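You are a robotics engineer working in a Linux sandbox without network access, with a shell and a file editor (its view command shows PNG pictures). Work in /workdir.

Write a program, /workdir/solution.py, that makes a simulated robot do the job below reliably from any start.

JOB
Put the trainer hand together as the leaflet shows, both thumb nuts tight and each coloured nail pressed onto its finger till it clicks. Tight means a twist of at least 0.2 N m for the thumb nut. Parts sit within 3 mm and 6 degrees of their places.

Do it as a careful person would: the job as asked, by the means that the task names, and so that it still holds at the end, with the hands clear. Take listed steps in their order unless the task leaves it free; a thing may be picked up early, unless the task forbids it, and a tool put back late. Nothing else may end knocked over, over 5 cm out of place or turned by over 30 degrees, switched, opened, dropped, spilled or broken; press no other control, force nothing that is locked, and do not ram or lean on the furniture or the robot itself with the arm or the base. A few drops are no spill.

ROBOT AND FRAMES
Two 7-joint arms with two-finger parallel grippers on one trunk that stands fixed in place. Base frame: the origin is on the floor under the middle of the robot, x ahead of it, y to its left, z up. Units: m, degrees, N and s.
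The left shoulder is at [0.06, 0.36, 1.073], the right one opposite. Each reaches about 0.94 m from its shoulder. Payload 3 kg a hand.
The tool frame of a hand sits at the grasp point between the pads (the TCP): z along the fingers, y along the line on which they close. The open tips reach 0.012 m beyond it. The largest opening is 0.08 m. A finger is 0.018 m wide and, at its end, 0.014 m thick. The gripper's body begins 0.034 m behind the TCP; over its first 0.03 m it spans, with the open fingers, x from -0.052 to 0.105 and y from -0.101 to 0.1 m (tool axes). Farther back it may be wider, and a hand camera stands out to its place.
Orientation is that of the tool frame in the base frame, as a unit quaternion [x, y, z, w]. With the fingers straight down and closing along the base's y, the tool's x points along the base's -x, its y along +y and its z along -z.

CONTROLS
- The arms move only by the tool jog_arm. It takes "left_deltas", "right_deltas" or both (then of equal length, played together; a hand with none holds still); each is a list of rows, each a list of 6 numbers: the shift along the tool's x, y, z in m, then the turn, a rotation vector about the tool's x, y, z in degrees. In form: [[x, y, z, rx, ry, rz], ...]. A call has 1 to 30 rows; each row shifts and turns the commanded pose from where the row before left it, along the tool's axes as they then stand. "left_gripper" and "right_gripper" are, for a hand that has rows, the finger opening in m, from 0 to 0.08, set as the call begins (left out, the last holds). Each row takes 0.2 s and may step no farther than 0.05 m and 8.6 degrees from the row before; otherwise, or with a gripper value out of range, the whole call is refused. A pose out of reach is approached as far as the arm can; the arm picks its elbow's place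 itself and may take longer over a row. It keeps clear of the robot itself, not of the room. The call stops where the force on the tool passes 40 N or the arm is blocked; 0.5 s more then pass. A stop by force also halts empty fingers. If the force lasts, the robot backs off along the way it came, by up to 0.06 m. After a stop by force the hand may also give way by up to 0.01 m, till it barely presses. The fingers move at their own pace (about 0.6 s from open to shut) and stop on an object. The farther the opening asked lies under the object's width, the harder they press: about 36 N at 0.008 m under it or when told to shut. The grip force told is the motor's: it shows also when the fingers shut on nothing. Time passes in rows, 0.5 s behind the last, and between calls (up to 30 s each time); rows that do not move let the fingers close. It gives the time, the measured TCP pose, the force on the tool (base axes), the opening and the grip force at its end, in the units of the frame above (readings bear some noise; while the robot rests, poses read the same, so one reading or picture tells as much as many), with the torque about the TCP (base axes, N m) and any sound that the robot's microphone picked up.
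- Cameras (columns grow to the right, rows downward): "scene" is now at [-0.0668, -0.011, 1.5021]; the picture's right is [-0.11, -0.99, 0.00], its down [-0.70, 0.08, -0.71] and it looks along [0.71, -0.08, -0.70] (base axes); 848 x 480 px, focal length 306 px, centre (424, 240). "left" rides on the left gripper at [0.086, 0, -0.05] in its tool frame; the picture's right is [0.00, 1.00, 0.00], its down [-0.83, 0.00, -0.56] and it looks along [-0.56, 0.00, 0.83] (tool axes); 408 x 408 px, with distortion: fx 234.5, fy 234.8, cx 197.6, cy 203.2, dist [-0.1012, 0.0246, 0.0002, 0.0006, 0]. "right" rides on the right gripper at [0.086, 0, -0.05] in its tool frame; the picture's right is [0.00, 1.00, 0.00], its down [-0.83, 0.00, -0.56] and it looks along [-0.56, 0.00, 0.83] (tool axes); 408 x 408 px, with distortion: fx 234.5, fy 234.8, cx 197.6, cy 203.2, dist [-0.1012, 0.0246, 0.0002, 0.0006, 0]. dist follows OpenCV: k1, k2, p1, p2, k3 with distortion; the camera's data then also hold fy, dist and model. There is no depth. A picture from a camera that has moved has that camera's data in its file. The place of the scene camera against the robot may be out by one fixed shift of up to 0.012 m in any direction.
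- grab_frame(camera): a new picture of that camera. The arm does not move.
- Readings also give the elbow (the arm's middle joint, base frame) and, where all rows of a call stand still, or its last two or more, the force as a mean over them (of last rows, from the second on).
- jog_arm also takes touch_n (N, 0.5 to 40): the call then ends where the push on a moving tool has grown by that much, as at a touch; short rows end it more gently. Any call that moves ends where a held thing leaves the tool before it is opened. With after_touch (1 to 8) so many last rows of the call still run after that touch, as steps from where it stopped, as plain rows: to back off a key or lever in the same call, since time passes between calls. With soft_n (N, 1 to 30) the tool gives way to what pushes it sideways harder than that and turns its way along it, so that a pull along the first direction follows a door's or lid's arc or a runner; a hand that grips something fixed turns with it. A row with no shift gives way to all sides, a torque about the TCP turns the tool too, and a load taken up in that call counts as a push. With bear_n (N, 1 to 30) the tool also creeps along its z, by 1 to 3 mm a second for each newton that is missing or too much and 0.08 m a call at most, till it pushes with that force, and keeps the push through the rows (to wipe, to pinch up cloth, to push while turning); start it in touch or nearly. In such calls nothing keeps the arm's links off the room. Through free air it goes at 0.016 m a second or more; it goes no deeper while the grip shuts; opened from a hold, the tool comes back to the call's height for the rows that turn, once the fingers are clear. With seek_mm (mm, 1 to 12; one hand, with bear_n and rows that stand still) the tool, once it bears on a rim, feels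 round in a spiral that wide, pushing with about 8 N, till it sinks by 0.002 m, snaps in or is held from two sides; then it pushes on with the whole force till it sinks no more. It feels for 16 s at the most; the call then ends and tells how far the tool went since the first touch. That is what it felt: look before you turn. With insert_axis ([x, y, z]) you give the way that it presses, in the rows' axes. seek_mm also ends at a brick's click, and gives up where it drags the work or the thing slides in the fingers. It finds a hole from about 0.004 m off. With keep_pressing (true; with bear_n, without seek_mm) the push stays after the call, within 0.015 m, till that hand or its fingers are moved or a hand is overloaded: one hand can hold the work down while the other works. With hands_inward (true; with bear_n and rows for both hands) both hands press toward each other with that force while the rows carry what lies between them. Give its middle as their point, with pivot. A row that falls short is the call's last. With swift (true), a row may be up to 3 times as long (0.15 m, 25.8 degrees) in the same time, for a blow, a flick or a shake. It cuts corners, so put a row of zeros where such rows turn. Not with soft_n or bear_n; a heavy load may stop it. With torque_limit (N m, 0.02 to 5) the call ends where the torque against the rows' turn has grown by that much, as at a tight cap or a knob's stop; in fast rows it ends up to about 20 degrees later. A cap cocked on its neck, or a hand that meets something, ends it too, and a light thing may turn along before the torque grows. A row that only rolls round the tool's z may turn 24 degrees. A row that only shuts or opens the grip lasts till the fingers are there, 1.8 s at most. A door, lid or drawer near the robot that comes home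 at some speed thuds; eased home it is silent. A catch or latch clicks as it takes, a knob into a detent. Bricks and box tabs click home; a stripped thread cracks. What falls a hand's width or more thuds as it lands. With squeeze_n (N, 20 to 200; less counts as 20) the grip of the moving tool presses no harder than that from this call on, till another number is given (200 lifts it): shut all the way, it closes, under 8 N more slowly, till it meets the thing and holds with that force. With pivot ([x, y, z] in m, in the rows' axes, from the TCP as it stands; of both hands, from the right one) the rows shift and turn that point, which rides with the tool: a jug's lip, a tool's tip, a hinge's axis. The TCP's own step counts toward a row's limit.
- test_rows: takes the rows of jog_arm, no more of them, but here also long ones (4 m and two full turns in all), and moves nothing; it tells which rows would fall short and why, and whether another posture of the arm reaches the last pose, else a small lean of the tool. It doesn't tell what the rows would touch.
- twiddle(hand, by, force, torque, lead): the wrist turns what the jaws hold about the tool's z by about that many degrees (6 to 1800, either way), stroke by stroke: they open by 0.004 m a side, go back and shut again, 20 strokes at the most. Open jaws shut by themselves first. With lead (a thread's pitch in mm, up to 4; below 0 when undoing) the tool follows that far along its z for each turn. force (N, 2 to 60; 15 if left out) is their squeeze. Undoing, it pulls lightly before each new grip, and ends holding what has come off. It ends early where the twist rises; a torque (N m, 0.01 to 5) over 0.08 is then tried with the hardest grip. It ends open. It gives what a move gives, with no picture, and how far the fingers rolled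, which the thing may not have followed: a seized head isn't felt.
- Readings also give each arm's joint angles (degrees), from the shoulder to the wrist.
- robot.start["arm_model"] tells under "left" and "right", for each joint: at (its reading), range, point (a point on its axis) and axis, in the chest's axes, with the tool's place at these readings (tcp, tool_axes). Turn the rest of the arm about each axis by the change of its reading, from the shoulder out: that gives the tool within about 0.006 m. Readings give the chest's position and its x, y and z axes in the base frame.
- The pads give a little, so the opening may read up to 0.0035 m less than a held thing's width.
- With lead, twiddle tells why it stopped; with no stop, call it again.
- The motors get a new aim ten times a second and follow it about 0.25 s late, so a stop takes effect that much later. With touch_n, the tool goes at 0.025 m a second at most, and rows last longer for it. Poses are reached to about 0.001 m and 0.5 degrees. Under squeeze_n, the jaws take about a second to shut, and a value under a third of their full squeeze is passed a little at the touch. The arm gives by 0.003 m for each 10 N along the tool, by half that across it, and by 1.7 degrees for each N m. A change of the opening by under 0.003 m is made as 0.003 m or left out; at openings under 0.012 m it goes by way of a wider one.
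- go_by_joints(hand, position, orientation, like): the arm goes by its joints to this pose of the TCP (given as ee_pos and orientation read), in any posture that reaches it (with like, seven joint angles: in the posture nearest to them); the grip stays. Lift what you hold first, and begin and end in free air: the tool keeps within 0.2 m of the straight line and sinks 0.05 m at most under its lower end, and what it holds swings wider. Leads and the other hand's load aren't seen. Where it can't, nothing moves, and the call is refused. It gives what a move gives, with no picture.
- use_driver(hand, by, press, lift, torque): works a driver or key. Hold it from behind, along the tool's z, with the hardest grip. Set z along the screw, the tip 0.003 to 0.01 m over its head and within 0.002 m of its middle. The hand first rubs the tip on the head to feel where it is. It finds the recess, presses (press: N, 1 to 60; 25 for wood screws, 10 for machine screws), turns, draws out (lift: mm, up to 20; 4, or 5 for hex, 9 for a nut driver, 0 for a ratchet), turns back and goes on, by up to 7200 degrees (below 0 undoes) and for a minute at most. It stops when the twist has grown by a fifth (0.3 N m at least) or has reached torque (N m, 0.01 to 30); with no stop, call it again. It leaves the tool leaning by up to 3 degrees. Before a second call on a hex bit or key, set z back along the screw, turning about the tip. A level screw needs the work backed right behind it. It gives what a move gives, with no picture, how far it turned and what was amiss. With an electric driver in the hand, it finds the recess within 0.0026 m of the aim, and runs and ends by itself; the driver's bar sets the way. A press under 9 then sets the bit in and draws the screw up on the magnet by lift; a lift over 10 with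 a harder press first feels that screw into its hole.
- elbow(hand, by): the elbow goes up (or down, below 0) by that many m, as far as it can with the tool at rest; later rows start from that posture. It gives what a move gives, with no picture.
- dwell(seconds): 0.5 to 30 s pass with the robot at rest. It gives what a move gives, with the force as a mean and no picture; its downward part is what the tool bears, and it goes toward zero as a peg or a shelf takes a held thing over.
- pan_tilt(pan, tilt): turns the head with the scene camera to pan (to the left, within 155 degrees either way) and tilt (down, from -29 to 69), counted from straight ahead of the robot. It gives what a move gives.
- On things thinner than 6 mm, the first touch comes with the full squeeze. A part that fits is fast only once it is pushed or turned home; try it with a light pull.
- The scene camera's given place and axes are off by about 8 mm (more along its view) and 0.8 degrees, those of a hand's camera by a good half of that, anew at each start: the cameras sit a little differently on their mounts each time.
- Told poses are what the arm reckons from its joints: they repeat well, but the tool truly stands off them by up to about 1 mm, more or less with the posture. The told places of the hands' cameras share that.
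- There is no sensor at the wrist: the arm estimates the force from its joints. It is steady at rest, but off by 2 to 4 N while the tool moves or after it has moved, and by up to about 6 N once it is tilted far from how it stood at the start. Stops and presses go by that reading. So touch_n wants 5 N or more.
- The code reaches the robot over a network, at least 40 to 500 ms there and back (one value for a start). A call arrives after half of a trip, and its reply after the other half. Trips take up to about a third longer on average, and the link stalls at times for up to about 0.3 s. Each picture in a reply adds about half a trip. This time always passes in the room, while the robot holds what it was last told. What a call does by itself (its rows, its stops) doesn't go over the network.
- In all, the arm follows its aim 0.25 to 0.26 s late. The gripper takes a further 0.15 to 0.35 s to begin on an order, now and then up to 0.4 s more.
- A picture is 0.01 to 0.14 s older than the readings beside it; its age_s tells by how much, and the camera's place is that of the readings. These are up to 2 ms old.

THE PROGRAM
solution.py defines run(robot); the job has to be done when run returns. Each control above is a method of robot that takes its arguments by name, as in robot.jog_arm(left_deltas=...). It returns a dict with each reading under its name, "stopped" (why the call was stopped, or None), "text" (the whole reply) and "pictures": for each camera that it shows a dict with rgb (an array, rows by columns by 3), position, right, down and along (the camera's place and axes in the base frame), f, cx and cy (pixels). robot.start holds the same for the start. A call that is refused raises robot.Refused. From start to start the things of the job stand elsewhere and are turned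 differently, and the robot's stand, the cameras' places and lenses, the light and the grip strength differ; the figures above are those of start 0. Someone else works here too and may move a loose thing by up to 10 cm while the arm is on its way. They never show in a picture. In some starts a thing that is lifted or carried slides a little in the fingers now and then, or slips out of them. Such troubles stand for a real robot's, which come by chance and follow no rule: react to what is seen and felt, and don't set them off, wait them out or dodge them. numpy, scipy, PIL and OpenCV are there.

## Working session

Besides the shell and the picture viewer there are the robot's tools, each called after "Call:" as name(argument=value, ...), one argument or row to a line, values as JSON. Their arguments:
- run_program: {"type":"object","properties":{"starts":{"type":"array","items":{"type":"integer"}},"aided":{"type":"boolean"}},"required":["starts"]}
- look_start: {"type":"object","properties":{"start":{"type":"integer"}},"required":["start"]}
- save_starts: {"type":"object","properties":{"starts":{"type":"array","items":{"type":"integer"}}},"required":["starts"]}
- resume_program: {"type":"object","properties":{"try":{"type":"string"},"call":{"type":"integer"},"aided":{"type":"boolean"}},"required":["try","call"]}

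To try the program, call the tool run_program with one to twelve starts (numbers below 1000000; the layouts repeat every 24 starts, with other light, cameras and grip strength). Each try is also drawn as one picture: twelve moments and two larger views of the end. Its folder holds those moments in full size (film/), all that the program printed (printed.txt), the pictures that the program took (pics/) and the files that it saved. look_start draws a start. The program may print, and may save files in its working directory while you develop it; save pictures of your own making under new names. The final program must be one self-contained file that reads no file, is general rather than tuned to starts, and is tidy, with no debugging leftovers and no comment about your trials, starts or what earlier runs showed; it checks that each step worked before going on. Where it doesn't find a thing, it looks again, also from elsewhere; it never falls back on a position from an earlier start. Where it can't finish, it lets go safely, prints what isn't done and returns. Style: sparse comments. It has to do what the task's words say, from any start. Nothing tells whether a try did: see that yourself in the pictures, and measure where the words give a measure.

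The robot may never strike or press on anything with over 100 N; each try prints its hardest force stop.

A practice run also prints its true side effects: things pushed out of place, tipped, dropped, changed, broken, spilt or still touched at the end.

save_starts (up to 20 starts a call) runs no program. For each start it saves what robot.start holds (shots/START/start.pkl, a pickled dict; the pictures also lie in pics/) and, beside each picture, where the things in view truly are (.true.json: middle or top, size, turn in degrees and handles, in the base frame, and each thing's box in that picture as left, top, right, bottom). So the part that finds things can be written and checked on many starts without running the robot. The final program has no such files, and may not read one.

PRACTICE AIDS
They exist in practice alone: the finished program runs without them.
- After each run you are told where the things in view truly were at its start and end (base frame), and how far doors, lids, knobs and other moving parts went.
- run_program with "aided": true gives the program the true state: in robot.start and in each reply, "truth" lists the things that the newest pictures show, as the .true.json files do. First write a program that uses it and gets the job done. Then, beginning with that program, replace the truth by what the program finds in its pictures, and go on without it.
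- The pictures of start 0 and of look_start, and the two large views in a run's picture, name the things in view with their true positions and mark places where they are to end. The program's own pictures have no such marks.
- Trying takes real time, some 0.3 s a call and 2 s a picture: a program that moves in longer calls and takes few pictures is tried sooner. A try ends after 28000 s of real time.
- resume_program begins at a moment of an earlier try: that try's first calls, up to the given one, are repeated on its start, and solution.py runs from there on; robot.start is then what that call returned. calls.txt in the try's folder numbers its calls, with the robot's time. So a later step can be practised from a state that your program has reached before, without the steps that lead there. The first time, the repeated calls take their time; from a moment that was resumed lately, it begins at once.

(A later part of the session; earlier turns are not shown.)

```bash
cd /workdir && cat src/50_plan.py src/60_moves.py
```

```text
# ---------------------------------------------------------------- room for the gripper

REAR = 0.925
MOST_TILT = 46


def lattice(x0, x1, y0, y1, z0, z1, step):
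    """Points all over the faces of a box."""
    axes = [np.linspace(a, b, int(np.ceil((b - a) / step)) + 1) for a, b in ((x0, x1), (y0, y1), (z0, z1))]
    points = np.stack(np.meshgrid(*axes), -1).reshape(-1, 3)
    return points[((points == (x0, y0, z0)) | (points == (x1, y1, z1))).any(1)] * MM


def both_jaws(points):
    return np.vstack([points, points * (1, -1, 1)]), np.repeat([0.5, -0.5], len(points))


TIPS = both_jaws(np.vstack([lattice(-9, 9, 0, 14, 12.4, 12.4, 3), lattice(-9, 9, 0, 14.5, -5, 8, 4.6)]))
KNUCKLES = both_jaws(np.vstack([lattice(-10, 10, 11, 18 + k, -10 - 1.4 * k, -10 - 1.4 * k, 7) for k in (0, 4, 8)]))
BODY = np.vstack([lattice(-21, 21, -101, 101, -34, -34, 8), lattice(-32, 32, -101, 101, -90, -44, 12),
                  lattice(-52, -30, -20, 20, -82, -43, 11), lattice(72, 110, -16, 16, -85, -47, 10),
                  lattice(-55, 75, -55, 55, -260, -100, 45)])


@functools.lru_cache(maxsize=200)
def top_view(shape, placed):
    """The first cell of a placed shape and the heights of its top from there on."""
    T = np.frombuffer(placed).reshape(4, 4)
    cells = (put(T, shape.corners)[:, :2] - Relief.ORIGIN) / MM
    first = np.floor(cells.min(0)).astype(int)
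    heights = np.zeros(np.ceil(cells.max(0)).astype(int) - first + 1, np.float32)
    for solid in shape.solids:
        cells = (put(T, solid.corners)[:, :2] - Relief.ORIGIN) / MM - first
        window = tuple(slice(int(a), int(b) + 1) for a, b in zip(cells.min(0), cells.max(0)))
        xy = (np.mgrid[window].reshape(2, -1).T + first) * MM + Relief.ORIGIN
        enter, leave = solid.pierce(put(inv(T), np.c_[xy, np.full(len(xy), 2.0)]), -T[2, :3])
        heights[window] = np.maximum(heights[window], np.where(enter < leave, 2.0 - enter, 0).reshape(heights[window].shape))
    return first, heights


class Relief:
    """Heights on a millimetre grid. The back of the table, behind the kit, counts as taken."""

    ORIGIN, SIZE = np.array([0.35, -0.8]), (800, 1600)

    def __init__(self, things):
        x, y = (start + np.arange(n) * MM for start, n in zip(self.ORIGIN, self.SIZE))
        H = np.full(self.SIZE, TABLE, np.float32)
        for shape, T in things:
            (i, j), heights = top_view(shape, T.tobytes())
            window = H[max(i, 0):i + len(heights), max(j, 0):j + heights.shape[1]]
            if window.shape == heights.shape:
                np.maximum(window, heights, out=window)
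        last = ndimage.maximum_filter1d(np.where(H > TABLE + MM, x[:, None], 0).max(0), 121)
        wedge = TABLE + np.minimum(1.6 * (x[:, None] - np.maximum(REAR, last + 0.02)), 0.33)
        H = np.maximum(H, wedge.astype(np.float32))
        self.layers = {m: cv2.dilate(H, cv2.getStructuringElement(cv2.MORPH_ELLIPSE, (2 * m + 1,) * 2)) for m in (1, 3, 6)}
        self.layers[0] = H

    def under(self, points, margin=0):
        cells = np.clip(np.rint((points[..., :2] - self.ORIGIN) / MM).astype(np.int32), 0, np.array(self.SIZE) - 1)
        return self.layers[margin][cells[..., 0], cells[..., 1]]

    def room(self, poses, points, margin, sides=0, gaps=0):
        """How far each pose could sink before one of these points touches."""
        least = np.empty(len(poses))
        gaps = np.broadcast_to(gaps, len(poses))
        for k in range(0, len(poses), 500):
            T = poses[k:k + 500]
            spread = (gaps[k:k + 500, None] * sides)[..., None] * T[:, None, :3, 1]
            world = points @ T[:, :3, :3].transpose(0, 2, 1) + T[:, None, :3, 3] + spread
            least[k:k + 500] = (world[..., 2] - self.under(world, margin)).min(1)
        return least

    def jaw_room(self, poses, gaps, margin=1):
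        return np.minimum(self.room(poses, TIPS[0], margin, TIPS[1], gaps),
                          self.room(poses, KNUCKLES[0], max(margin, 3), KNUCKLES[1], gaps) - MM)

    def tool_room(self, poses, gaps, margin=1):
        return np.minimum(self.jaw_room(poses, gaps, margin), self.room(poses, BODY, 6) - 2 * MM)

    def jaw_play(self, poses, widths, plays):
        """The widest play that the jaws have around a part, the room under the tool, and a cost for both."""
        room = self.jaw_room(poses, widths + plays[0] * MM)
        free = np.flatnonzero(room > 0.3 * MM)
        room[free] = np.minimum(room[free], self.room(poses[free], BODY, 6) - 2 * MM)
        play, free = np.full(len(poses), float(plays[0])), np.flatnonzero(room > 0.3 * MM)
        cost = np.where(room > 0.3 * MM, 0.9 * np.maximum(2.5 - room / MM, 0) + 1.2 * len(plays), np.inf)
        for wider, margin in [(p, 1) for p in plays[1:]] + [(plays[-1], 3)]:
            free = free[self.jaw_room(poses[free], widths[free] + wider * MM, margin) > np.minimum(room[free], 2 * MM) - 0.2 * MM]
            play[free] = wider
            cost[free] -= 1.2
        return play * MM, room, cost


# ---------------------------------------------------------------- grips

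SINKS = {12: 3, 11.5: 2.2, 11: 1.5, 10: 0.8, 8.5: 0.3, 7: 0, 5: 0}


@functools.lru_cache(maxsize=None)
def grips(shape):
    """Every way to pinch a shape: the tool's poses in its frame, the widths, the costs, the rolls."""
    pitches = np.array([turn(Y, pitch) for pitch in np.arange(0, 360, 7.5)])[:, None]
    poses, rows = [], []
    for (*point, closing, width, cost), sign, roll in itertools.product(shape.pinches, (1, -1), (0, 8, -8, 16, -16)):
        ahead, skew = X if closing is Z else -Z, abs(np.sin(np.radians(roll))) * width / 2
        frame = pose(np.array(point) * MM, np.c_[np.cross(sign * closing, ahead), sign * closing, ahead])
        sinks = np.array([turn(X, roll) @ pose((0, 0, (skew - sink) * MM)) for sink in SINKS])
        poses.append((frame @ pitches @ sinks).reshape(-1, 4, 4))
        rows += [((width + 0.05 * abs(roll)) * MM, cost + 0.35 * abs(roll) + c, roll) for c in SINKS.values()] * len(pitches)
    return (np.vstack(poses), *np.array(rows).T)


def lean(T):
    return np.degrees(np.arccos(np.clip(-T[..., 2, 2], -1, 1)))


def strain(arm, T, per_degree=0.05):
    """A cost for leaning the tool, twisting the wrist and stretching the arm."""
    stretch, _, twist = arm.stance(T)
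    cost = per_degree * lean(T) + np.maximum(lean(T) - 25, 0) / 6 + np.maximum(stretch - 0.69, 0) / 0.008
    cost += twist / 150 + np.maximum(twist - 120, 0) / 15
    return np.where(arm.reaches(T, 0.002) & (lean(T) < MOST_TILT), cost, np.inf)


@dataclass
class Hold:
    """A grip on a part. G is the tool's pose in the part's frame, start its pose in the room as the jaws shut."""
    arm: Arm
    part: Part
    G: np.ndarray
    width: float
    cost: float
    square: bool = True
    start: np.ndarray = None
    opening: float = 0.0
    room: float = 0.0


@dataclass
class Release:
    """Where a held part is let go, and how much wider than it the jaws open."""
    goal: np.ndarray
    play: float
    cost: float


def holds(arm, part, relief, skew=0):
    """The ways in which an arm can take a part from where it lies, best first. Skewed jaws turn it as they shut."""
    G, widths, costs, rolls = grips(part.shape)
    T = part.T @ G
    pivots = T[:, :3, 3] + 0.008 * T[:, :3, 2]
    T = turn(Z, skew) @ T
    T[:, :3, 3] += pivots - put(turn(Z, skew), pivots)
    costs = costs + strain(arm, T) + abs(skew) / 5
    G, T, widths, costs, rolls = (column[np.isfinite(costs)] for column in (G, T, widths, costs, rolls))
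    for tried in part.tried:
        costs += 2.5 * (np.abs(G - tried)[:, :3, :3].max((1, 2)) < 0.1) * (np.abs(G - tried)[:, :3, 3].max(1) < 0.004)
    spans = (widths + 0.022 * abs(np.sin(np.radians(skew)))) / np.cos(np.radians(skew))
    play, room, tight = relief.jaw_play(T, spans, (4, 7, 12))
    low, high = part.shape.corners.min(0) - 0.005, part.shape.corners.max(0) + 0.005
    found = []
    for i in np.argsort(costs + tight)[:min(900, np.isfinite(tight).sum())]:
        body = put(G[i], BODY)
        if not ((body > low) & (body < high)).all(1).any():
            square = not skew and (not rolls[i] or part.shape in NAILS.values())
            found.append(Hold(arm, part, G[i], widths[i], costs[i] + tight[i], square, T[i], spans[i] + play[i], room[i]))
    return found


def ways_in(part):
    """Poses, in the frame of its seat, from which a part drops into place, with costs."""
    if part.shape in FINGERS.values():
        return [(flat(0, 0, lift) @ turn(Y, -tip_up), cost) for lift, tip_up, cost in ((2, 3, 0), (3.5, 8, 1), (5, 12, 4))]
    if part.shape in NAILS.values():
        return [(ALONE, 0)]
    lifts = [THREAD] if part.shape is NUT else [0.5, 4, 8, 12, 16, 20]
    return [(flat(0, 0, lift, spin), 0.4 * (lift - lifts[0])) for spin in part.shape.spins for lift in lifts]


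def best_release(options, base, relief):
    """Of several holds on one part, the one that best puts it in its place, and how."""
    options = [hold for hold in options if hold.square]
    if not options:
        return None
    arm, part = options[0].arm, options[0].part
    ways, costs = (np.array(column) for column in zip(*ways_in(part)))
    T = base @ part.seat @ ways @ np.array([hold.G for hold in options])[:, None]
    upright = part.shape is NUT or part.shape in NAILS.values()
    total = np.array([hold.cost for hold in options])[:, None] + costs + strain(arm, T, 0.3 if upright else 0.05)
    if part.shape in NAILS.values():
        total[lean(T) > 17] = np.inf
    able, play = np.isfinite(total), np.zeros(total.shape)
    widths = np.array([hold.width for hold in options])[np.nonzero(able)[0]]
    play[able], _, tight = relief.jaw_play(T[able], widths, (3, 6))
    total[able] += tight
    i, k = np.unravel_index(total.argmin(), total.shape)
    return (options[i], Release(part.seat @ ways[k], play[i, k], total[i, k])) if np.isfinite(total[i, k]) else None


# ---------------------------------------------------------------- putting a part down for a new grip

def flat_places(scene, relief, shape):
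    """Level poses of a part on free, flat ground."""
    low, high = shape.corners.min(0) / MM - 8, shape.corners.max(0) / MM + 8
    feet = lattice(low[0], high[0], low[1], high[1], 0, 0, 9) - shape.centre * (1, 1, 0)
    places = np.array([turn(Z, yaw) for yaw in range(0, 360, 30)])[:, None].repeat(15 * 41, 1)
    places[..., :2, 3] = np.stack(np.meshgrid(np.linspace(0.57, 0.85, 15), np.linspace(-0.5, 0.5, 41)), -1).reshape(-1, 2)
    places = places.reshape(-1, 4, 4)
    world = feet @ places[:, :3, :3].transpose(0, 2, 1) + places[:, None, :3, 3]
    places[:, 2, 3] = relief.under(world).min(1)
    even = (relief.under(world, 6).max(1) < places[:, 2, 3] + MM) & (places[:, 2, 3] < TABLE + 0.016)
    inside = (world[..., 0] > np.polyval(scene.edge, world[..., 1]) + 0.012).all(1)
    return places[even & inside] @ pose(-shape.centre * (1, 1, 0))


def rights_itself(shape):
    """The tilt, in degrees, from which a part still falls upright."""
    return 70 if shape in FINGERS.values() else 62 if shape is NUT or shape in NAILS.values() else 40


def needs_turning(hold):
    return lean(hold.G) - 35 > rights_itself(hold.part.shape)


def put_downs(hold, places, relief, near):
    """Ways to leave a held part so that it lies or falls upright, best first, each with the place it ends in."""
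    shape, found = hold.part.shape, []
    axis, angle, limit = unit(tilt_of(hold.G)), lean(hold.G), rights_itself(shape)
    for most in (35, 29, 23, 12, 0):
        left = max(angle - most, 0)
        if left > limit or (found and left == 0):
            continue
        tipped = about(shape.centre, turn(axis, -left))
        goals = places @ raised(tipped, MM - put(tipped, shape.corners)[:, 2].min())
        cost = strain(hold.arm, goals @ hold.G) + np.linalg.norm(goals[:, :2, 3] - near[:2], axis=1) / 0.08 + 0.12 * left
        order = np.argsort(cost)[:min(500, np.isfinite(cost).sum())]
        play = 0.012 if left > 40 else 0.006
        drop = np.maximum(2 - relief.tool_room(goals[order] @ hold.G, hold.width + play, 3) / MM, 0)
        found += [(Release(raised(goals[k], d * MM), play, hold.cost + cost[k] + 0.5 * d), places[k]) for k, d in zip(order, drop) if d < 10]
    return sorted(found, key=lambda way: way[0].cost)


def clash(hold, G, width):
    """Whether jaws at G would run into those of a hold."""
    tips = put(inv(hold.G) @ G, TIPS[0] + np.outer(TIPS[1], Y) * (width + 0.004))
    x, y, z = np.abs(tips[:, 0]), np.abs(tips[:, 1]) - hold.width / 2, tips[:, 2]
    return ((x < 0.0108) & (y > -0.002) & (y < 0.02) & (z < 0.0145)).any()


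def counter_hold(hold, taker):
    """The best grip from the part's top with which the other arm can take it over, face to face."""
    G, widths, costs, rolls = grips(hold.part.shape)
    _, _, twist = taker.stance(giving_pose(hold.arm) @ inv(hold.G) @ G)
    able = (G[:, :3, 2] @ hold.G[:3, 2] < -0.95) & (lean(G) < 16) & (twist < 140) & (rolls == 0)
    costs = np.where(able, costs + twist / 60 + 0.1 * lean(G), np.inf)
    for i in np.argsort(costs)[:min(400, able.sum())]:
        if not clash(hold, G[i], widths[i]):
            return Hold(taker, hold.part, G[i], widths[i], costs[i])
    return None


def giving_pose(arm):
    return flat(655, 7 * arm.sign, 950) @ turn(X, -90 * arm.sign) @ DOWN


# ---------------------------------------------------------------- where the base has to stand

def base_shift(scene, arms):
    """How to slide the base so that the upright tool reaches its studs and finger tips."""
    shifts = np.stack(np.meshgrid(np.arange(-0.15, 0.03, 0.005), np.arange(-0.1, 0.101, 0.005), [0]), -1).reshape(-1, 3)
    shifts = np.vstack([np.zeros(3), shifts])
    cost = np.linalg.norm(shifts, axis=1) / 0.04 + 1.5 * shifts.any(1)
    for part in scene.parts:
        T = np.tile(DOWN, (len(shifts), 1, 1))
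        T[:, :3, 3] = put(scene.base @ part.seat, part.shape.centre + 0.011 * Z) + shifts
        leans = [np.maximum(arm.stance(T)[0] - 0.696, 0) / 0.0036 for arm in arms]
        bringer = leans[int(part.T is not None and part.centre[1] < 0)]
        if part.shape is NUT:
            cost += 2.5 * np.min(leans, 0) + 0.1 * bringer
        else:
            cost += np.minimum((0.4 if part.shape in NAILS.values() else 0.06) * bringer, 5)
        if part.shape in (CUSHION, PALM, BACK):
            cost += 2 * np.maximum(bringer - 14, 0)
    corners = put(scene.base, BASE.extras[0].corners)
    fixed, loose = (Relief(things).layers[0] > TABLE + MM for things in (scene.boards, scene.loose()))
    distance = ndimage.distance_transform_edt(~loose)

    def swept(margin, *moves):
        ring = (np.vstack([corners + move for move in moves])[:, 1::-1] - Relief.ORIGIN[::-1]) / MM
        mask = cv2.fillConvexPoly(np.zeros(Relief.SIZE, np.uint8), cv2.convexHull(np.rint(ring).astype(np.int32)), 1)
        return cv2.dilate(mask, np.ones((2 * margin + 1,) * 2, np.uint8)) > 0

    new, best = ~swept(4, 0), (np.inf, np.zeros(3))
    for k in np.argsort(cost):
        moved = corners + shifts[k]
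        if cost[k] >= best[0]:
            break
        if k and (moved[:, 0] < np.polyval(scene.edge, moved[:, 1]) + 0.003).any():
            continue
        way = swept(3, 0, shifts[k]) & new
        if not (way & fixed).any():
            crowding = max(24 - distance[swept(0, shifts[k])].min(), 0) / 4
            best = min(best, (cost[k] + crowding + 0.02 * (way & loose).sum(), shifts[k]), key=lambda pair: pair[0])
    return best[1]


# ---------------------------------------------------------------- moving and looking

CLOSE = (5, 3.5, 2.5, 1.8, 1.3)
OVERVIEW = [((0.75, 0.06), 0.36, 0), ((0.78, 0.33), 0.30, 45), ((0.76, 0.30), 0.33, 0), ((0.78, 0.30), 0.30, -60)]
FURTHER = [((0.66, 0.12), 0.25, 60), ((0.84, 0.10), 0.25, -45), ((0.66, 0.42), 0.25, -30), ((0.84, 0.45), 0.25, 30)]


@functools.lru_cache(maxsize=None)
def envelope(shape):
    return lattice(*np.c_[shape.corners.min(0), shape.corners.max(0)].ravel() / MM, 7)


def backed_off(T, distance):
    """A tool pose moved upward within the planes of its pads."""
    return pose(distance * unit(Z - T[2, 1] * T[:3, 1])) @ T


def leaned(arm, target, degrees, yaw):
    """A downward rotation whose top leans toward the arm's shoulder."""
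    return turn(unit(np.cross(Z, arm.shoulder - target)), degrees) @ turn(Z, yaw) @ DOWN


class Workplace:
    """The two arms over the table. gauge is the one whose camera measured the base last."""

    def __init__(self, robot):
        self.arms = [Arm(robot, 'left'), Arm(robot, 'right')]
        self.scene = Scene()
        self.active, self.gauge = self.arms[1], None

    def other(self, arm):
        return self.arms[arm is self.arms[0]]

    def nearest(self, point):
        return min(self.arms, key=lambda arm: np.linalg.norm(arm.shoulder - point) - 0.04 * (arm is self.active))

    def relief(self, *without):
        return Relief(self.scene.things(*without))

    def travel(self, arm, goal, opening=None, alone=True):
        """Goes to a pose in free air, up and over whatever is in the way."""
        if alone:
            self.park(self.other(arm))
            self.active = arm
        relief, path = self.relief(), np.array([arm.aim] + arm.between(arm.aim, goal, 0.008, 2.5))
        room = np.min([relief.tool_room(path, gap, 6) for gap in np.linspace(arm.gap, arm.gap if opening is None else opening, 3)], 0)
        if arm.load:
            room = np.minimum(room, relief.room(path @ inv(arm.load.G), envelope(arm.load.part.shape), 6))
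        lack = np.clip(apart(arm.aim, goal)[0] / 4, 0.008, 0.022) - room
        height = (path[:, 2, 3] + lack).max() if lack.max() > 0 else 0
        step = 0.03 if arm.load else 0.045
        if height > arm.aim[2, 3] + MM:
            arm.fly(raised(arm.aim, height - arm.aim[2, 3]), step=step)
        over = [raised(goal, height - goal[2, 3])] if height > goal[2, 3] + MM else []
        arm.fly(*over, goal, step=step, opening=opening)

    def park(self, arm):
        if apart(arm.aim, arm.home)[0] > 0.02:
            self.travel(arm, arm.home, alone=False)

    def shoot(self, arm, target, distance, sideways=0, yaw=None):
        """A list of one view of the target, or of none where the arm has no place to look from."""
        relief, yaw = self.relief(), heading(target - arm.shoulder) if yaw is None else yaw
        for far, tilt in sorted(itertools.product((1, 1.2, 1.45, 1.8), (0, 8, 16, 24, 32)), key=lambda p: p[0] + p[1] / 60):
            T = arm.facing(leaned(arm, target, tilt, yaw), target, distance * far, sideways)
            if arm.reaches(T, 0.004) and relief.tool_room(T[None], 0.08, 6)[0] > 0.012:
                self.travel(arm, T, 0.08)
                return [arm.look()]
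        return []

    def shoot_pair(self, arm, target, distance, yaw=None):
        first = 16 if put(inv(arm.aim), target)[1] > 0 else -16
        return self.shoot(arm, target, distance, first, yaw) + self.shoot(arm, target, distance, -first, yaw)

    def sweep(self, arm, stations):
        return [view for (x, y), distance, yaw in stations
                for view in self.shoot(arm, np.array([x, y * arm.sign, TABLE + 0.01]), distance, yaw=yaw * arm.sign)]

    def base_middle(self):
        return put(self.scene.base, np.array([-15, -55, 30]) * MM)

    def track_base(self, views):
        """Refines the base's pose; tells whether it is still about where it was."""
        scene = self.scene
        fit = Fit(scene.assembly(), scene.base, views, sigmas((4, 4, 0.2), (0.03, 0.03, 2)), CLOSE, scene.loose())
        if fit.score < 0.42 or fit.count < 80:
            return False
        scene.base = fit.T
        self.gauge = next(arm for arm in self.arms if arm.eye is views[0].eye)
        return True

    def check_base(self, arm):
        views = self.shoot_pair(arm, self.base_middle(), 0.18)
        if self.track_base(views):
            return
        for stations in (OVERVIEW[:1], FURTHER[:2]):
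            views += self.sweep(arm, stations)
            if self.scene.find_base(views) and self.track_base(self.shoot_pair(arm, self.base_middle(), 0.18)):
                return
        raise Trouble('the base is not to be seen')

    def calibrate(self, views):
        """Finds how the camera sits on its hand, from views of the base all round."""
        fit = Fit([(BASE, ALONE)], self.scene.base, views, sigmas((20, 20, 0.3), (0.1, 0.1, 10)), (14, 10, 7) + CLOSE, mounts=True)
        if fit.score > 0.45:
            self.scene.base = fit.T
        else:
            views[0].eye.mount = np.eye(4)
        return fit.score > 0.45

    def get_to_know(self, arm):
        """Calibrates an arm's camera; gives the views for that, and those of its half of the table."""
        wide = self.sweep(arm, OVERVIEW[:1])
        arm.eye.white = white_of(wide[0])
        wide[0].refresh()
        for more in ([], FURTHER[:1], FURTHER[1:2]):
            wide += self.sweep(arm, more)
            if self.scene.find_base(wide):
                close = [view for yaw, distance in ((-130, 0.22), (-65, 0.2), (0, 0.17), (55, 0.2))
                         for view in self.shoot(arm, self.base_middle(), distance, yaw=yaw * arm.sign)]
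                if self.calibrate(wide[-1:] + close):
                    return wide[-1:] + close, wide + self.sweep(arm, OVERVIEW[1:])
                wide = []
        raise Trouble('the base was not found')

    def feel_table(self, arm):
        """Touches free, flat ground to learn how far off the arm's heights are."""
        places = flat_places(self.scene, self.relief(), PROBE)
        spot = min(places[places[:, 2, 3] < TABLE + MM, :3, 3], key=lambda p: np.hypot(p[0] - 0.68, p[1] - 0.2 * arm.sign))
        touching = pose(spot + 0.0124 * Z) @ DOWN
        self.travel(arm, raised(touching, 0.012), 0)
        if arm.go(raised(touching, -0.008), step=0.002, touch_n=6):
            shift = pose((0, 0, touching[2, 3] - arm.at[2, 3]))
            if abs(shift[2, 3]) < 0.005:
                arm.eye.datum, arm.aim = shift @ arm.eye.datum, shift @ arm.aim
        arm.fly(raised(arm.aim, 0.04))

    def survey(self):
        scene = self.scene
        rounds = {arm: self.get_to_know(arm) for arm in self.arms}
        views = [view for _, wide in rounds.values() for view in wide]
        for view in views:
            view.refresh()
        scene.edge = front_edge(views)
        if scene.edge is None:
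            scene.edge = np.array([0, put(scene.base, BASE.corners)[:, 0].min() - 0.03])
        scene.find_parts(views, scene.parts)
        scene.find_boards(views)
        for arm in self.arms[::-1]:
            self.feel_table(arm)
            self.calibrate(rounds[arm][0])

    def inspect(self, part):
        """Measures a part closely where it is thought to be; tells whether it is there."""
        scene, centre, shape = self.scene, part.centre, part.shape
        on_base = np.linalg.norm(centre - put(scene.base @ part.seat, shape.centre)) < 0.012
        arm = self.active if on_base else self.nearest(centre)
        views = self.shoot_pair(arm, centre, 0.11 + 0.9 * shape.radius)
        if on_base and views:
            self.track_base(views)
        expected, part.last, part.T = part.T, centre, None
        if not views:
            return False
        others = scene.around(centre, shape)
        fit = judge(shape, expected, views, others, CLOSE)
        if not on_base or fit.score < 0.6:
            rival = examine(shape, centre, heading(expected[:3, 0]), views, others, (9, 6) + CLOSE[1:])
            rival = examine(shape, put(rival.T, shape.centre), heading(rival.T[:3, 0]), views, others, CLOSE[1:])
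            fit = max(fit, rival, key=lambda fit: fit.merit)
        if fit.score < 0.5 or fit.area < 60:
            return False
        owner = part
        for kin in scene.parts:
            if kin.family == part.family and kin.shape is not shape and not kin.mounted and not on_base:
                rival = judge(kin.shape, fit.T @ pose(owner.shape.centre - kin.shape.centre), views, others, CLOSE)
                if rival.merit > fit.merit + 0.03:
                    owner, fit = kin, rival
        if owner is not part:
            part.T = owner.T
        owner.T = fit.T
        return owner is part

    def locate(self, part):
        """Finds a part: where it was, around there, on the whole table, and from further places."""
        scene = self.scene
        for _ in range(2):
            if part.T is not None and self.inspect(part):
                return
        views = []
        for scope in ('near', OVERVIEW, FURTHER):
            if scope != 'near':
                views += [view for arm in sorted(self.arms, key=lambda arm: arm is not self.active) for view in self.sweep(arm, scope)]
                scene.find_base(views)
                self.gauge = None
            elif part.last is not None:
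                views += self.shoot_pair(self.nearest(part.last), np.r_[part.last[:2], TABLE + 0.02], 0.25)
            if views:
                scene.find_parts(views, [p for p in scene.parts if p.T is None and not p.mounted or p is part])
                if part.T is not None and self.inspect(part):
                    return
        raise Lost(f'the {part.name} is nowhere to be seen')
```

```bash
cd /workdir && cat src/70_job.py
```

```text
# ---------------------------------------------------------------- the job

class Job(Workplace):

    def pick(self, hold):
        """Takes a part, after a last look at it, and lifts it clear."""
        arm, part = hold.arm, hold.part
        part.tried.append(hold.G)
        self.travel(arm, backed_off(hold.start, 0.028), hold.opening)
        others = self.scene.around(part.centre, part.shape, part)
        upright = np.abs(part.T[2, :3])
        fit = Fit([(part.shape, ALONE)], part.T, [arm.look()], sigmas(2 - 1.9 * upright, 0.1 + 2 * upright), CLOSE, others)
        if fit.count > 40 and (fit.score < 0.35 or np.linalg.norm(put(fit.T, part.shape.centre) - part.centre) > 0.004):
            raise Trouble(f'the {part.name} has moved')
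        start = fit.T @ inv(part.T) @ hold.start
        self.grasp(hold, start)
        arm.load, part.last, part.T = hold, part.centre, None
        if arm.go(raised(arm.aim, 0.015), step=0.005, touch_n=15):
            part.T = start @ inv(hold.G)
            self.let_go(arm, hold.opening)
            raise Trouble(f'the {part.name} is caught')

    def grasp(self, hold, T):
        arm = hold.arm
        if self.lower(arm, T, backed_off(T, 0.008)) > 0.002:
            arm.fly(backed_off(arm.aim, 0.03))
            raise Trouble(f'something is in the way of the jaws at the {hold.part.name}')
        arm.set_jaws(0)
        if not hold.width - 0.0045 < arm.gap < hold.width + 0.002:
            self.let_go(arm, hold.opening)
            raise Trouble(f'the jaws shut badly on the {hold.part.name}')

    def lower(self, arm, goal, *through, step=0.003):
        """Goes down by touch and leaves the tool unloaded; tells how far above the goal it was stopped."""
        free = arm.force[2]
        stopped = through and arm.go(*through, step=0.005, touch_n=8) or arm.go(goal, step=step, touch_n=7)
        short = arm.at[2, 3] - goal[2, 3] if stopped else 0
        if stopped:
            self.ease(arm, free)
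        return short

    def ease(self, arm, free, spare=0.0007):
        rise = 0.0003 * max(arm.force[2] - free, 0) + spare
        if rise > 0.0006:
            arm.go(raised(arm.aim, rise))

    def seek(self, arm, force, mm):
        arm.jog([STILL] * 2, bear_n=force, seek_mm=mm, insert_axis=(-arm.aim[2, :3]).tolist())

    def let_go(self, arm, opening):
        arm.load = None
        arm.set_jaws(opening)
        arm.fly(backed_off(arm.aim, 0.025), step=0.02)

    def look_in_hand(self, hold):
        """Measures how the part sits in the jaws; gives the view."""
        view, closing = hold.arm.look(), np.abs(hold.G[:3, 1])
        sigma = sigmas(2 - 1.6 * closing, (0.7 if hold.square else 5) + 5 * closing)
        others = self.scene.around(hold.arm.at[:3, 3], hold.part.shape)
        for reaches in (CLOSE[1:], (12, 8) + CLOSE):
            fit = Fit([(hold.part.shape, ALONE)], inv(hold.G), [view], sigma, reaches, others, held=True)
            if fit.score > 0.55:
                hold.G = inv(fit.T)
                break
        return view

    def plan(self, part, T=None):
        """The best way to take a part straight to its place, if there is one, and all holds on it."""
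        relief = self.relief(part)
        part = part if T is None else part.put_at(T)
        options = [holds(arm, part, relief) for arm in self.arms]
        ways = [best_release(held, self.scene.base, relief) for held in options]
        return min(filter(None, ways), key=lambda way: way[1].cost, default=None), sorted(sum(options, []), key=lambda hold: hold.cost)

    def bring(self, part):
        """Takes a part to its place, or else to where it can be taken better."""
        way, options = self.plan(part)
        if way:
            if self.gauge is not way[0].arm:
                self.check_base(way[0].arm)
            self.pick(way[0])
            return self.place(*way)
        if not options:
            relief = self.relief(part)
            options = sorted((hold for arm in self.arms for skew in (20, -20, 40, -40) for hold in holds(arm, part, relief, skew)),
                             key=lambda hold: hold.cost)
        if not options:
            raise Lost(f'the jaws cannot get at the {part.name}')
        hold = min(options, key=self.righting_cost)
        self.pick(hold)
        self.put_down(self.hand_over(hold) if needs_turning(hold) else hold)

    def righting_cost(self, hold):
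        if needs_turning(hold):
            return hold.cost + 20
        return hold.cost + 0.12 * max(lean(hold.G) - 23, 0)

    def hand_over(self, hold):
        """The other arm takes the part from its top."""
        giver, taker = hold.arm, self.other(hold.arm)
        self.travel(giver, giving_pose(giver))
        self.look_in_hand(hold)
        counter = counter_hold(hold, taker)
        if counter is None:
            return hold
        T = giver.at @ inv(hold.G) @ counter.G
        self.travel(taker, T @ pose((0, 0, -0.08)), counter.width + 0.016, alone=False)
        if not taker.go(T, step=0.01, touch_n=10) or apart(taker.at, T)[0] < 0.003:
            taker.set_jaws(0)
        if counter.width - 0.0045 < taker.gap < counter.width + 0.002:
            hold, leaving, opening = counter, giver, hold.width + 0.016
        else:
            leaving, opening = taker, counter.width + 0.016
        leaving.load, hold.arm.load = None, hold
        leaving.set_jaws(opening)
        leaving.fly(leaving.aim @ pose((0, 0, -0.08)), step=0.02)
        hold.part.last = hold.arm.at[:3, 3]
        return hold

    def put_down(self, hold):
        """Leaves a held part on free ground, if possible where it can then be taken straight to its place."""
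        arm, part, relief = hold.arm, hold.part, self.relief()
        near = put(self.scene.base, part.seat[:3, 3])
        ways = put_downs(hold, flat_places(self.scene, relief, part.shape), relief, near)
        if not ways:
            raise Lost(f'there is no room to put the {part.name} down')
        best, weighed = (np.inf, ways[0]), []
        for way in ways:
            if len(weighed) < 24 and way[0].cost + 2 < best[0] and all(np.abs(way[1] - T).max() > 0.045 for T in weighed):
                weighed.append(way[1])
                onward = self.plan(part, way[1])[0]
                best = min(best, (way[0].cost + onward[1].cost if onward else np.inf, way), key=lambda pair: pair[0])
        release, place = best[1]
        T = release.goal @ hold.G
        self.travel(arm, raised(T, 0.014))
        self.lower(arm, T)
        part.T, part.tried = place, []
        self.let_go(arm, hold.width + release.play)

    def place(self, hold, release):
        """Threads a held part onto its stud or pin and lets go."""
        arm, part, scene = hold.arm, hold.part, self.scene
        for attempt in range(3):
            hover = max(part.entry + 0.006 - (release.goal[2, 3] - part.seat[2, 3]), 0.004)
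            self.travel(arm, raised(scene.base @ release.goal @ hold.G, hover))
            part.last, before = arm.at[:3, 3], hold.G
            view = self.look_in_hand(hold)
            around = scene.loose() + [(part.shape, arm.at @ inv(hold.G))]
            fit = Fit(scene.assembly(), scene.base, [view], sigmas((2, 2, 0.1), (0.02, 0.02, 1)), CLOSE, around)
            if fit.count > 100 and fit.score < 0.25:
                self.gauge = None
                raise Trouble('the base has moved')
            distance, angle = apart(before, hold.G)
            if distance > 0.002 or angle > 3:
                way = best_release([hold], scene.base, self.relief())
                if way is None:
                    break
                release = way[1]
                continue
            T = scene.base @ release.goal @ hold.G
            arm.fly(raised(T, hover))
            if self.press_on(arm, T, attempt) if part.shape in NAILS.values() else self.thread(arm, T, hover):
                part.T = scene.base @ raised(part.seat, THREAD * MM * (part.shape is NUT))
                return self.let_go(arm, hold.width + release.play)
        self.put_down(hold)

    def thread(self, arm, T, hover):
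        free = arm.force[2]
        if self.lower(arm, T) > 0.002:
            self.seek(arm, 8, 4)
            self.ease(arm, free)
        return arm.at[2, 3] < T[2, 3] + max(hover - 0.010, 0.0025)

    def press_on(self, arm, T, attempt):
        free = arm.force[2]
        arm.go(raised(T, -0.002), step=0.002, touch_n=6)
        clicked = arm.reply.get('heard')
        if not clicked:
            self.seek(arm, 30 if attempt else 27, 3)
            clicked = arm.reply.get('heard')
        self.ease(arm, free, 0)
        return bool(clicked)

    def tighten(self, nut):
        """Runs a nut down its stud; tells whether it came tight."""
        scene = self.scene
        height = max((inv(scene.base @ nut.seat) @ nut.T)[2, 3], 0)

        def grip(arm, tilt):
            middle = put(scene.base @ nut.seat, (height + 0.0087) * Z)
            yaw = heading(middle - arm.shoulder) - 45 * arm.sign
            return pose(middle) @ leaned(arm, middle, tilt, yaw) @ pose((0, 0, -0.0083 + tilt * 0.00008))

        stances = [(arm, tilt) for tilt in range(0, 25, 2) for arm in (self.active, self.other(self.active))]
        arm, tilt = next(((arm, tilt) for arm, tilt in stances if arm.reaches(grip(arm, tilt), 0.003)), (None, 0))
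        if arm is None:
            raise Lost(f'the {nut.name} is out of reach')
        if self.gauge is not arm:
            self.check_base(arm)
        T = grip(arm, tilt)
        self.travel(arm, raised(T, 0.016), 0.038)
        if self.lower(arm, T) > 0.003:
            raise Trouble(f'something is in the way of the jaws at the {nut.name}')
        tight, floor = False, T[2, 3] - height - 0.0018
        for _ in range(5):
            turns = (arm.at[2, 3] - floor) / MM
            if tight or turns < 0.3:
                break
            stopped = arm.call('twiddle', hand=arm.side, by=float(min(360 * turns, 1800)), force=15, torque=0.33, lead=1)
            tight = 'torque asked' in (stopped or '')
            arm.resync()
        nut.T = scene.base @ raised(nut.seat, max(arm.at[2, 3] - floor - 0.0018, 0))
        self.let_go(arm, 0.038)
        return tight

    def misplacement(self, part):
        """How far a part is off its seat: sideways and upward in m, and in degrees."""
        off = inv(self.scene.base @ part.seat) @ part.T
        shifts = [put(off, point) - point for point in (np.zeros(3), part.shape.centre)]
        angle = np.degrees(np.arccos(min(off[2, 2], 1))) if part.shape is NUT else min(
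            apart(off, turn(Z, spin))[1] for spin in part.shape.spins)
        return max(np.hypot(*shift[:2]) for shift in shifts), max(shift[2] for shift in shifts), angle

    def mount(self, part):
        """Gets one part into its place, and sees that it is."""
        fastened = False
        for _ in range(9):
            try:
                self.locate(part)
                sideways, upward, angle = self.misplacement(part)
                if part.shape is NUT and sideways < 0.003 and upward < 0.011:
                    if not fastened or upward > 0.0025:
                        fastened = self.tighten(part)
                        continue
                elif sideways > 0.0025 or upward > 0.0025 or angle > (12 if part.shape in NAILS.values() else 6):
                    self.bring(part)
                    continue
                part.mounted = True
                return
            except Trouble as trouble:
                print(trouble)
                self.recover()

    def recover(self):
        """Frees the arms and puts down what they still hold."""
        for arm in self.arms:
            if apart(arm.aim, arm.home)[0] > 0.02:
                arm.go(raised(arm.aim, 0.02), step=0.01)
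        for arm in self.arms:
            if arm.load:
                if self.gauge is None:
                    self.check_base(self.other(arm))
                self.put_down(arm.load)

    def draw_base_near(self):
        """Slides the base by a cradle until the upright tool reaches its studs and finger tips."""
        scene = self.scene
        for _ in range(4):
            shift = base_shift(scene, self.arms)
            if np.linalg.norm(shift) < 0.008:
                return
            relief, middle, options = self.relief(), put(scene.base, BASE.extras[0].centre), []
            for pin, angle, length, _, _ in DIGITS.values():
                cradle = Part('base', CRADLE, flat(*pin, 0, angle) @ flat(length - 18, 0, 0), 0)
                cradle.T = scene.base @ cradle.seat
                lever = abs(np.cross(cradle.centre - middle, unit(shift))[2])
                options += [(hold.cost + lever / 0.008, hold) for arm in self.arms for hold in holds(arm, cradle, relief)
                            if hold.square and arm.reaches(pose(shift) @ hold.start)]
            if not options:
                return
            hold = min(options, key=lambda pair: pair[0])[1]
            arm, known = hold.arm, scene.base
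            try:
                self.check_base(arm)
                if apart(known, scene.base)[0] > 0.005:
                    continue
                T = scene.base @ inv(known) @ hold.start
                self.travel(arm, backed_off(T, 0.028), hold.opening)
                self.grasp(hold, T)
                arm.go(pose(shift) @ T, step=0.008, touch_n=25)
                scene.base = pose((arm.at[:3, 3] - T[:3, 3]) * (1, 1, 0)) @ scene.base
                self.let_go(arm, hold.opening)
            except Trouble as trouble:
                print(trouble)
                self.recover()
            self.check_base(arm)

    def review(self, parts):
        """Looks again at parts that were put in place; those that have left it count as loose again."""
        for part in parts:
            if part.mounted:
                part.mounted, part.T = False, self.scene.base @ part.seat
                part.mounted = self.inspect(part) and max(self.misplacement(part)[:2]) < 0.003

    def assemble(self):
        self.survey()
        self.draw_base_near()
        for step in self.scene.steps:
            for _ in range(3):
                for part in step:
                    if not part.mounted:
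                        try:
                            self.mount(part)
                        except Lost as loss:
                            print(loss)
                if all(part.mounted for part in step):
                    break
            else:
                return

    def leave(self):
        for arm in self.arms:
            self.park(arm)


def run(robot):
    job = Job(robot)
    try:
        job.assemble()
    except (Trouble, Lost, robot.Refused) as reason:
        print('Stopped:', reason)
    job.leave()
    left = [part.name for part in job.scene.parts if not part.mounted]
    print('Not done: ' + ', '.join(left) if left else 'The trainer hand is together.')
```

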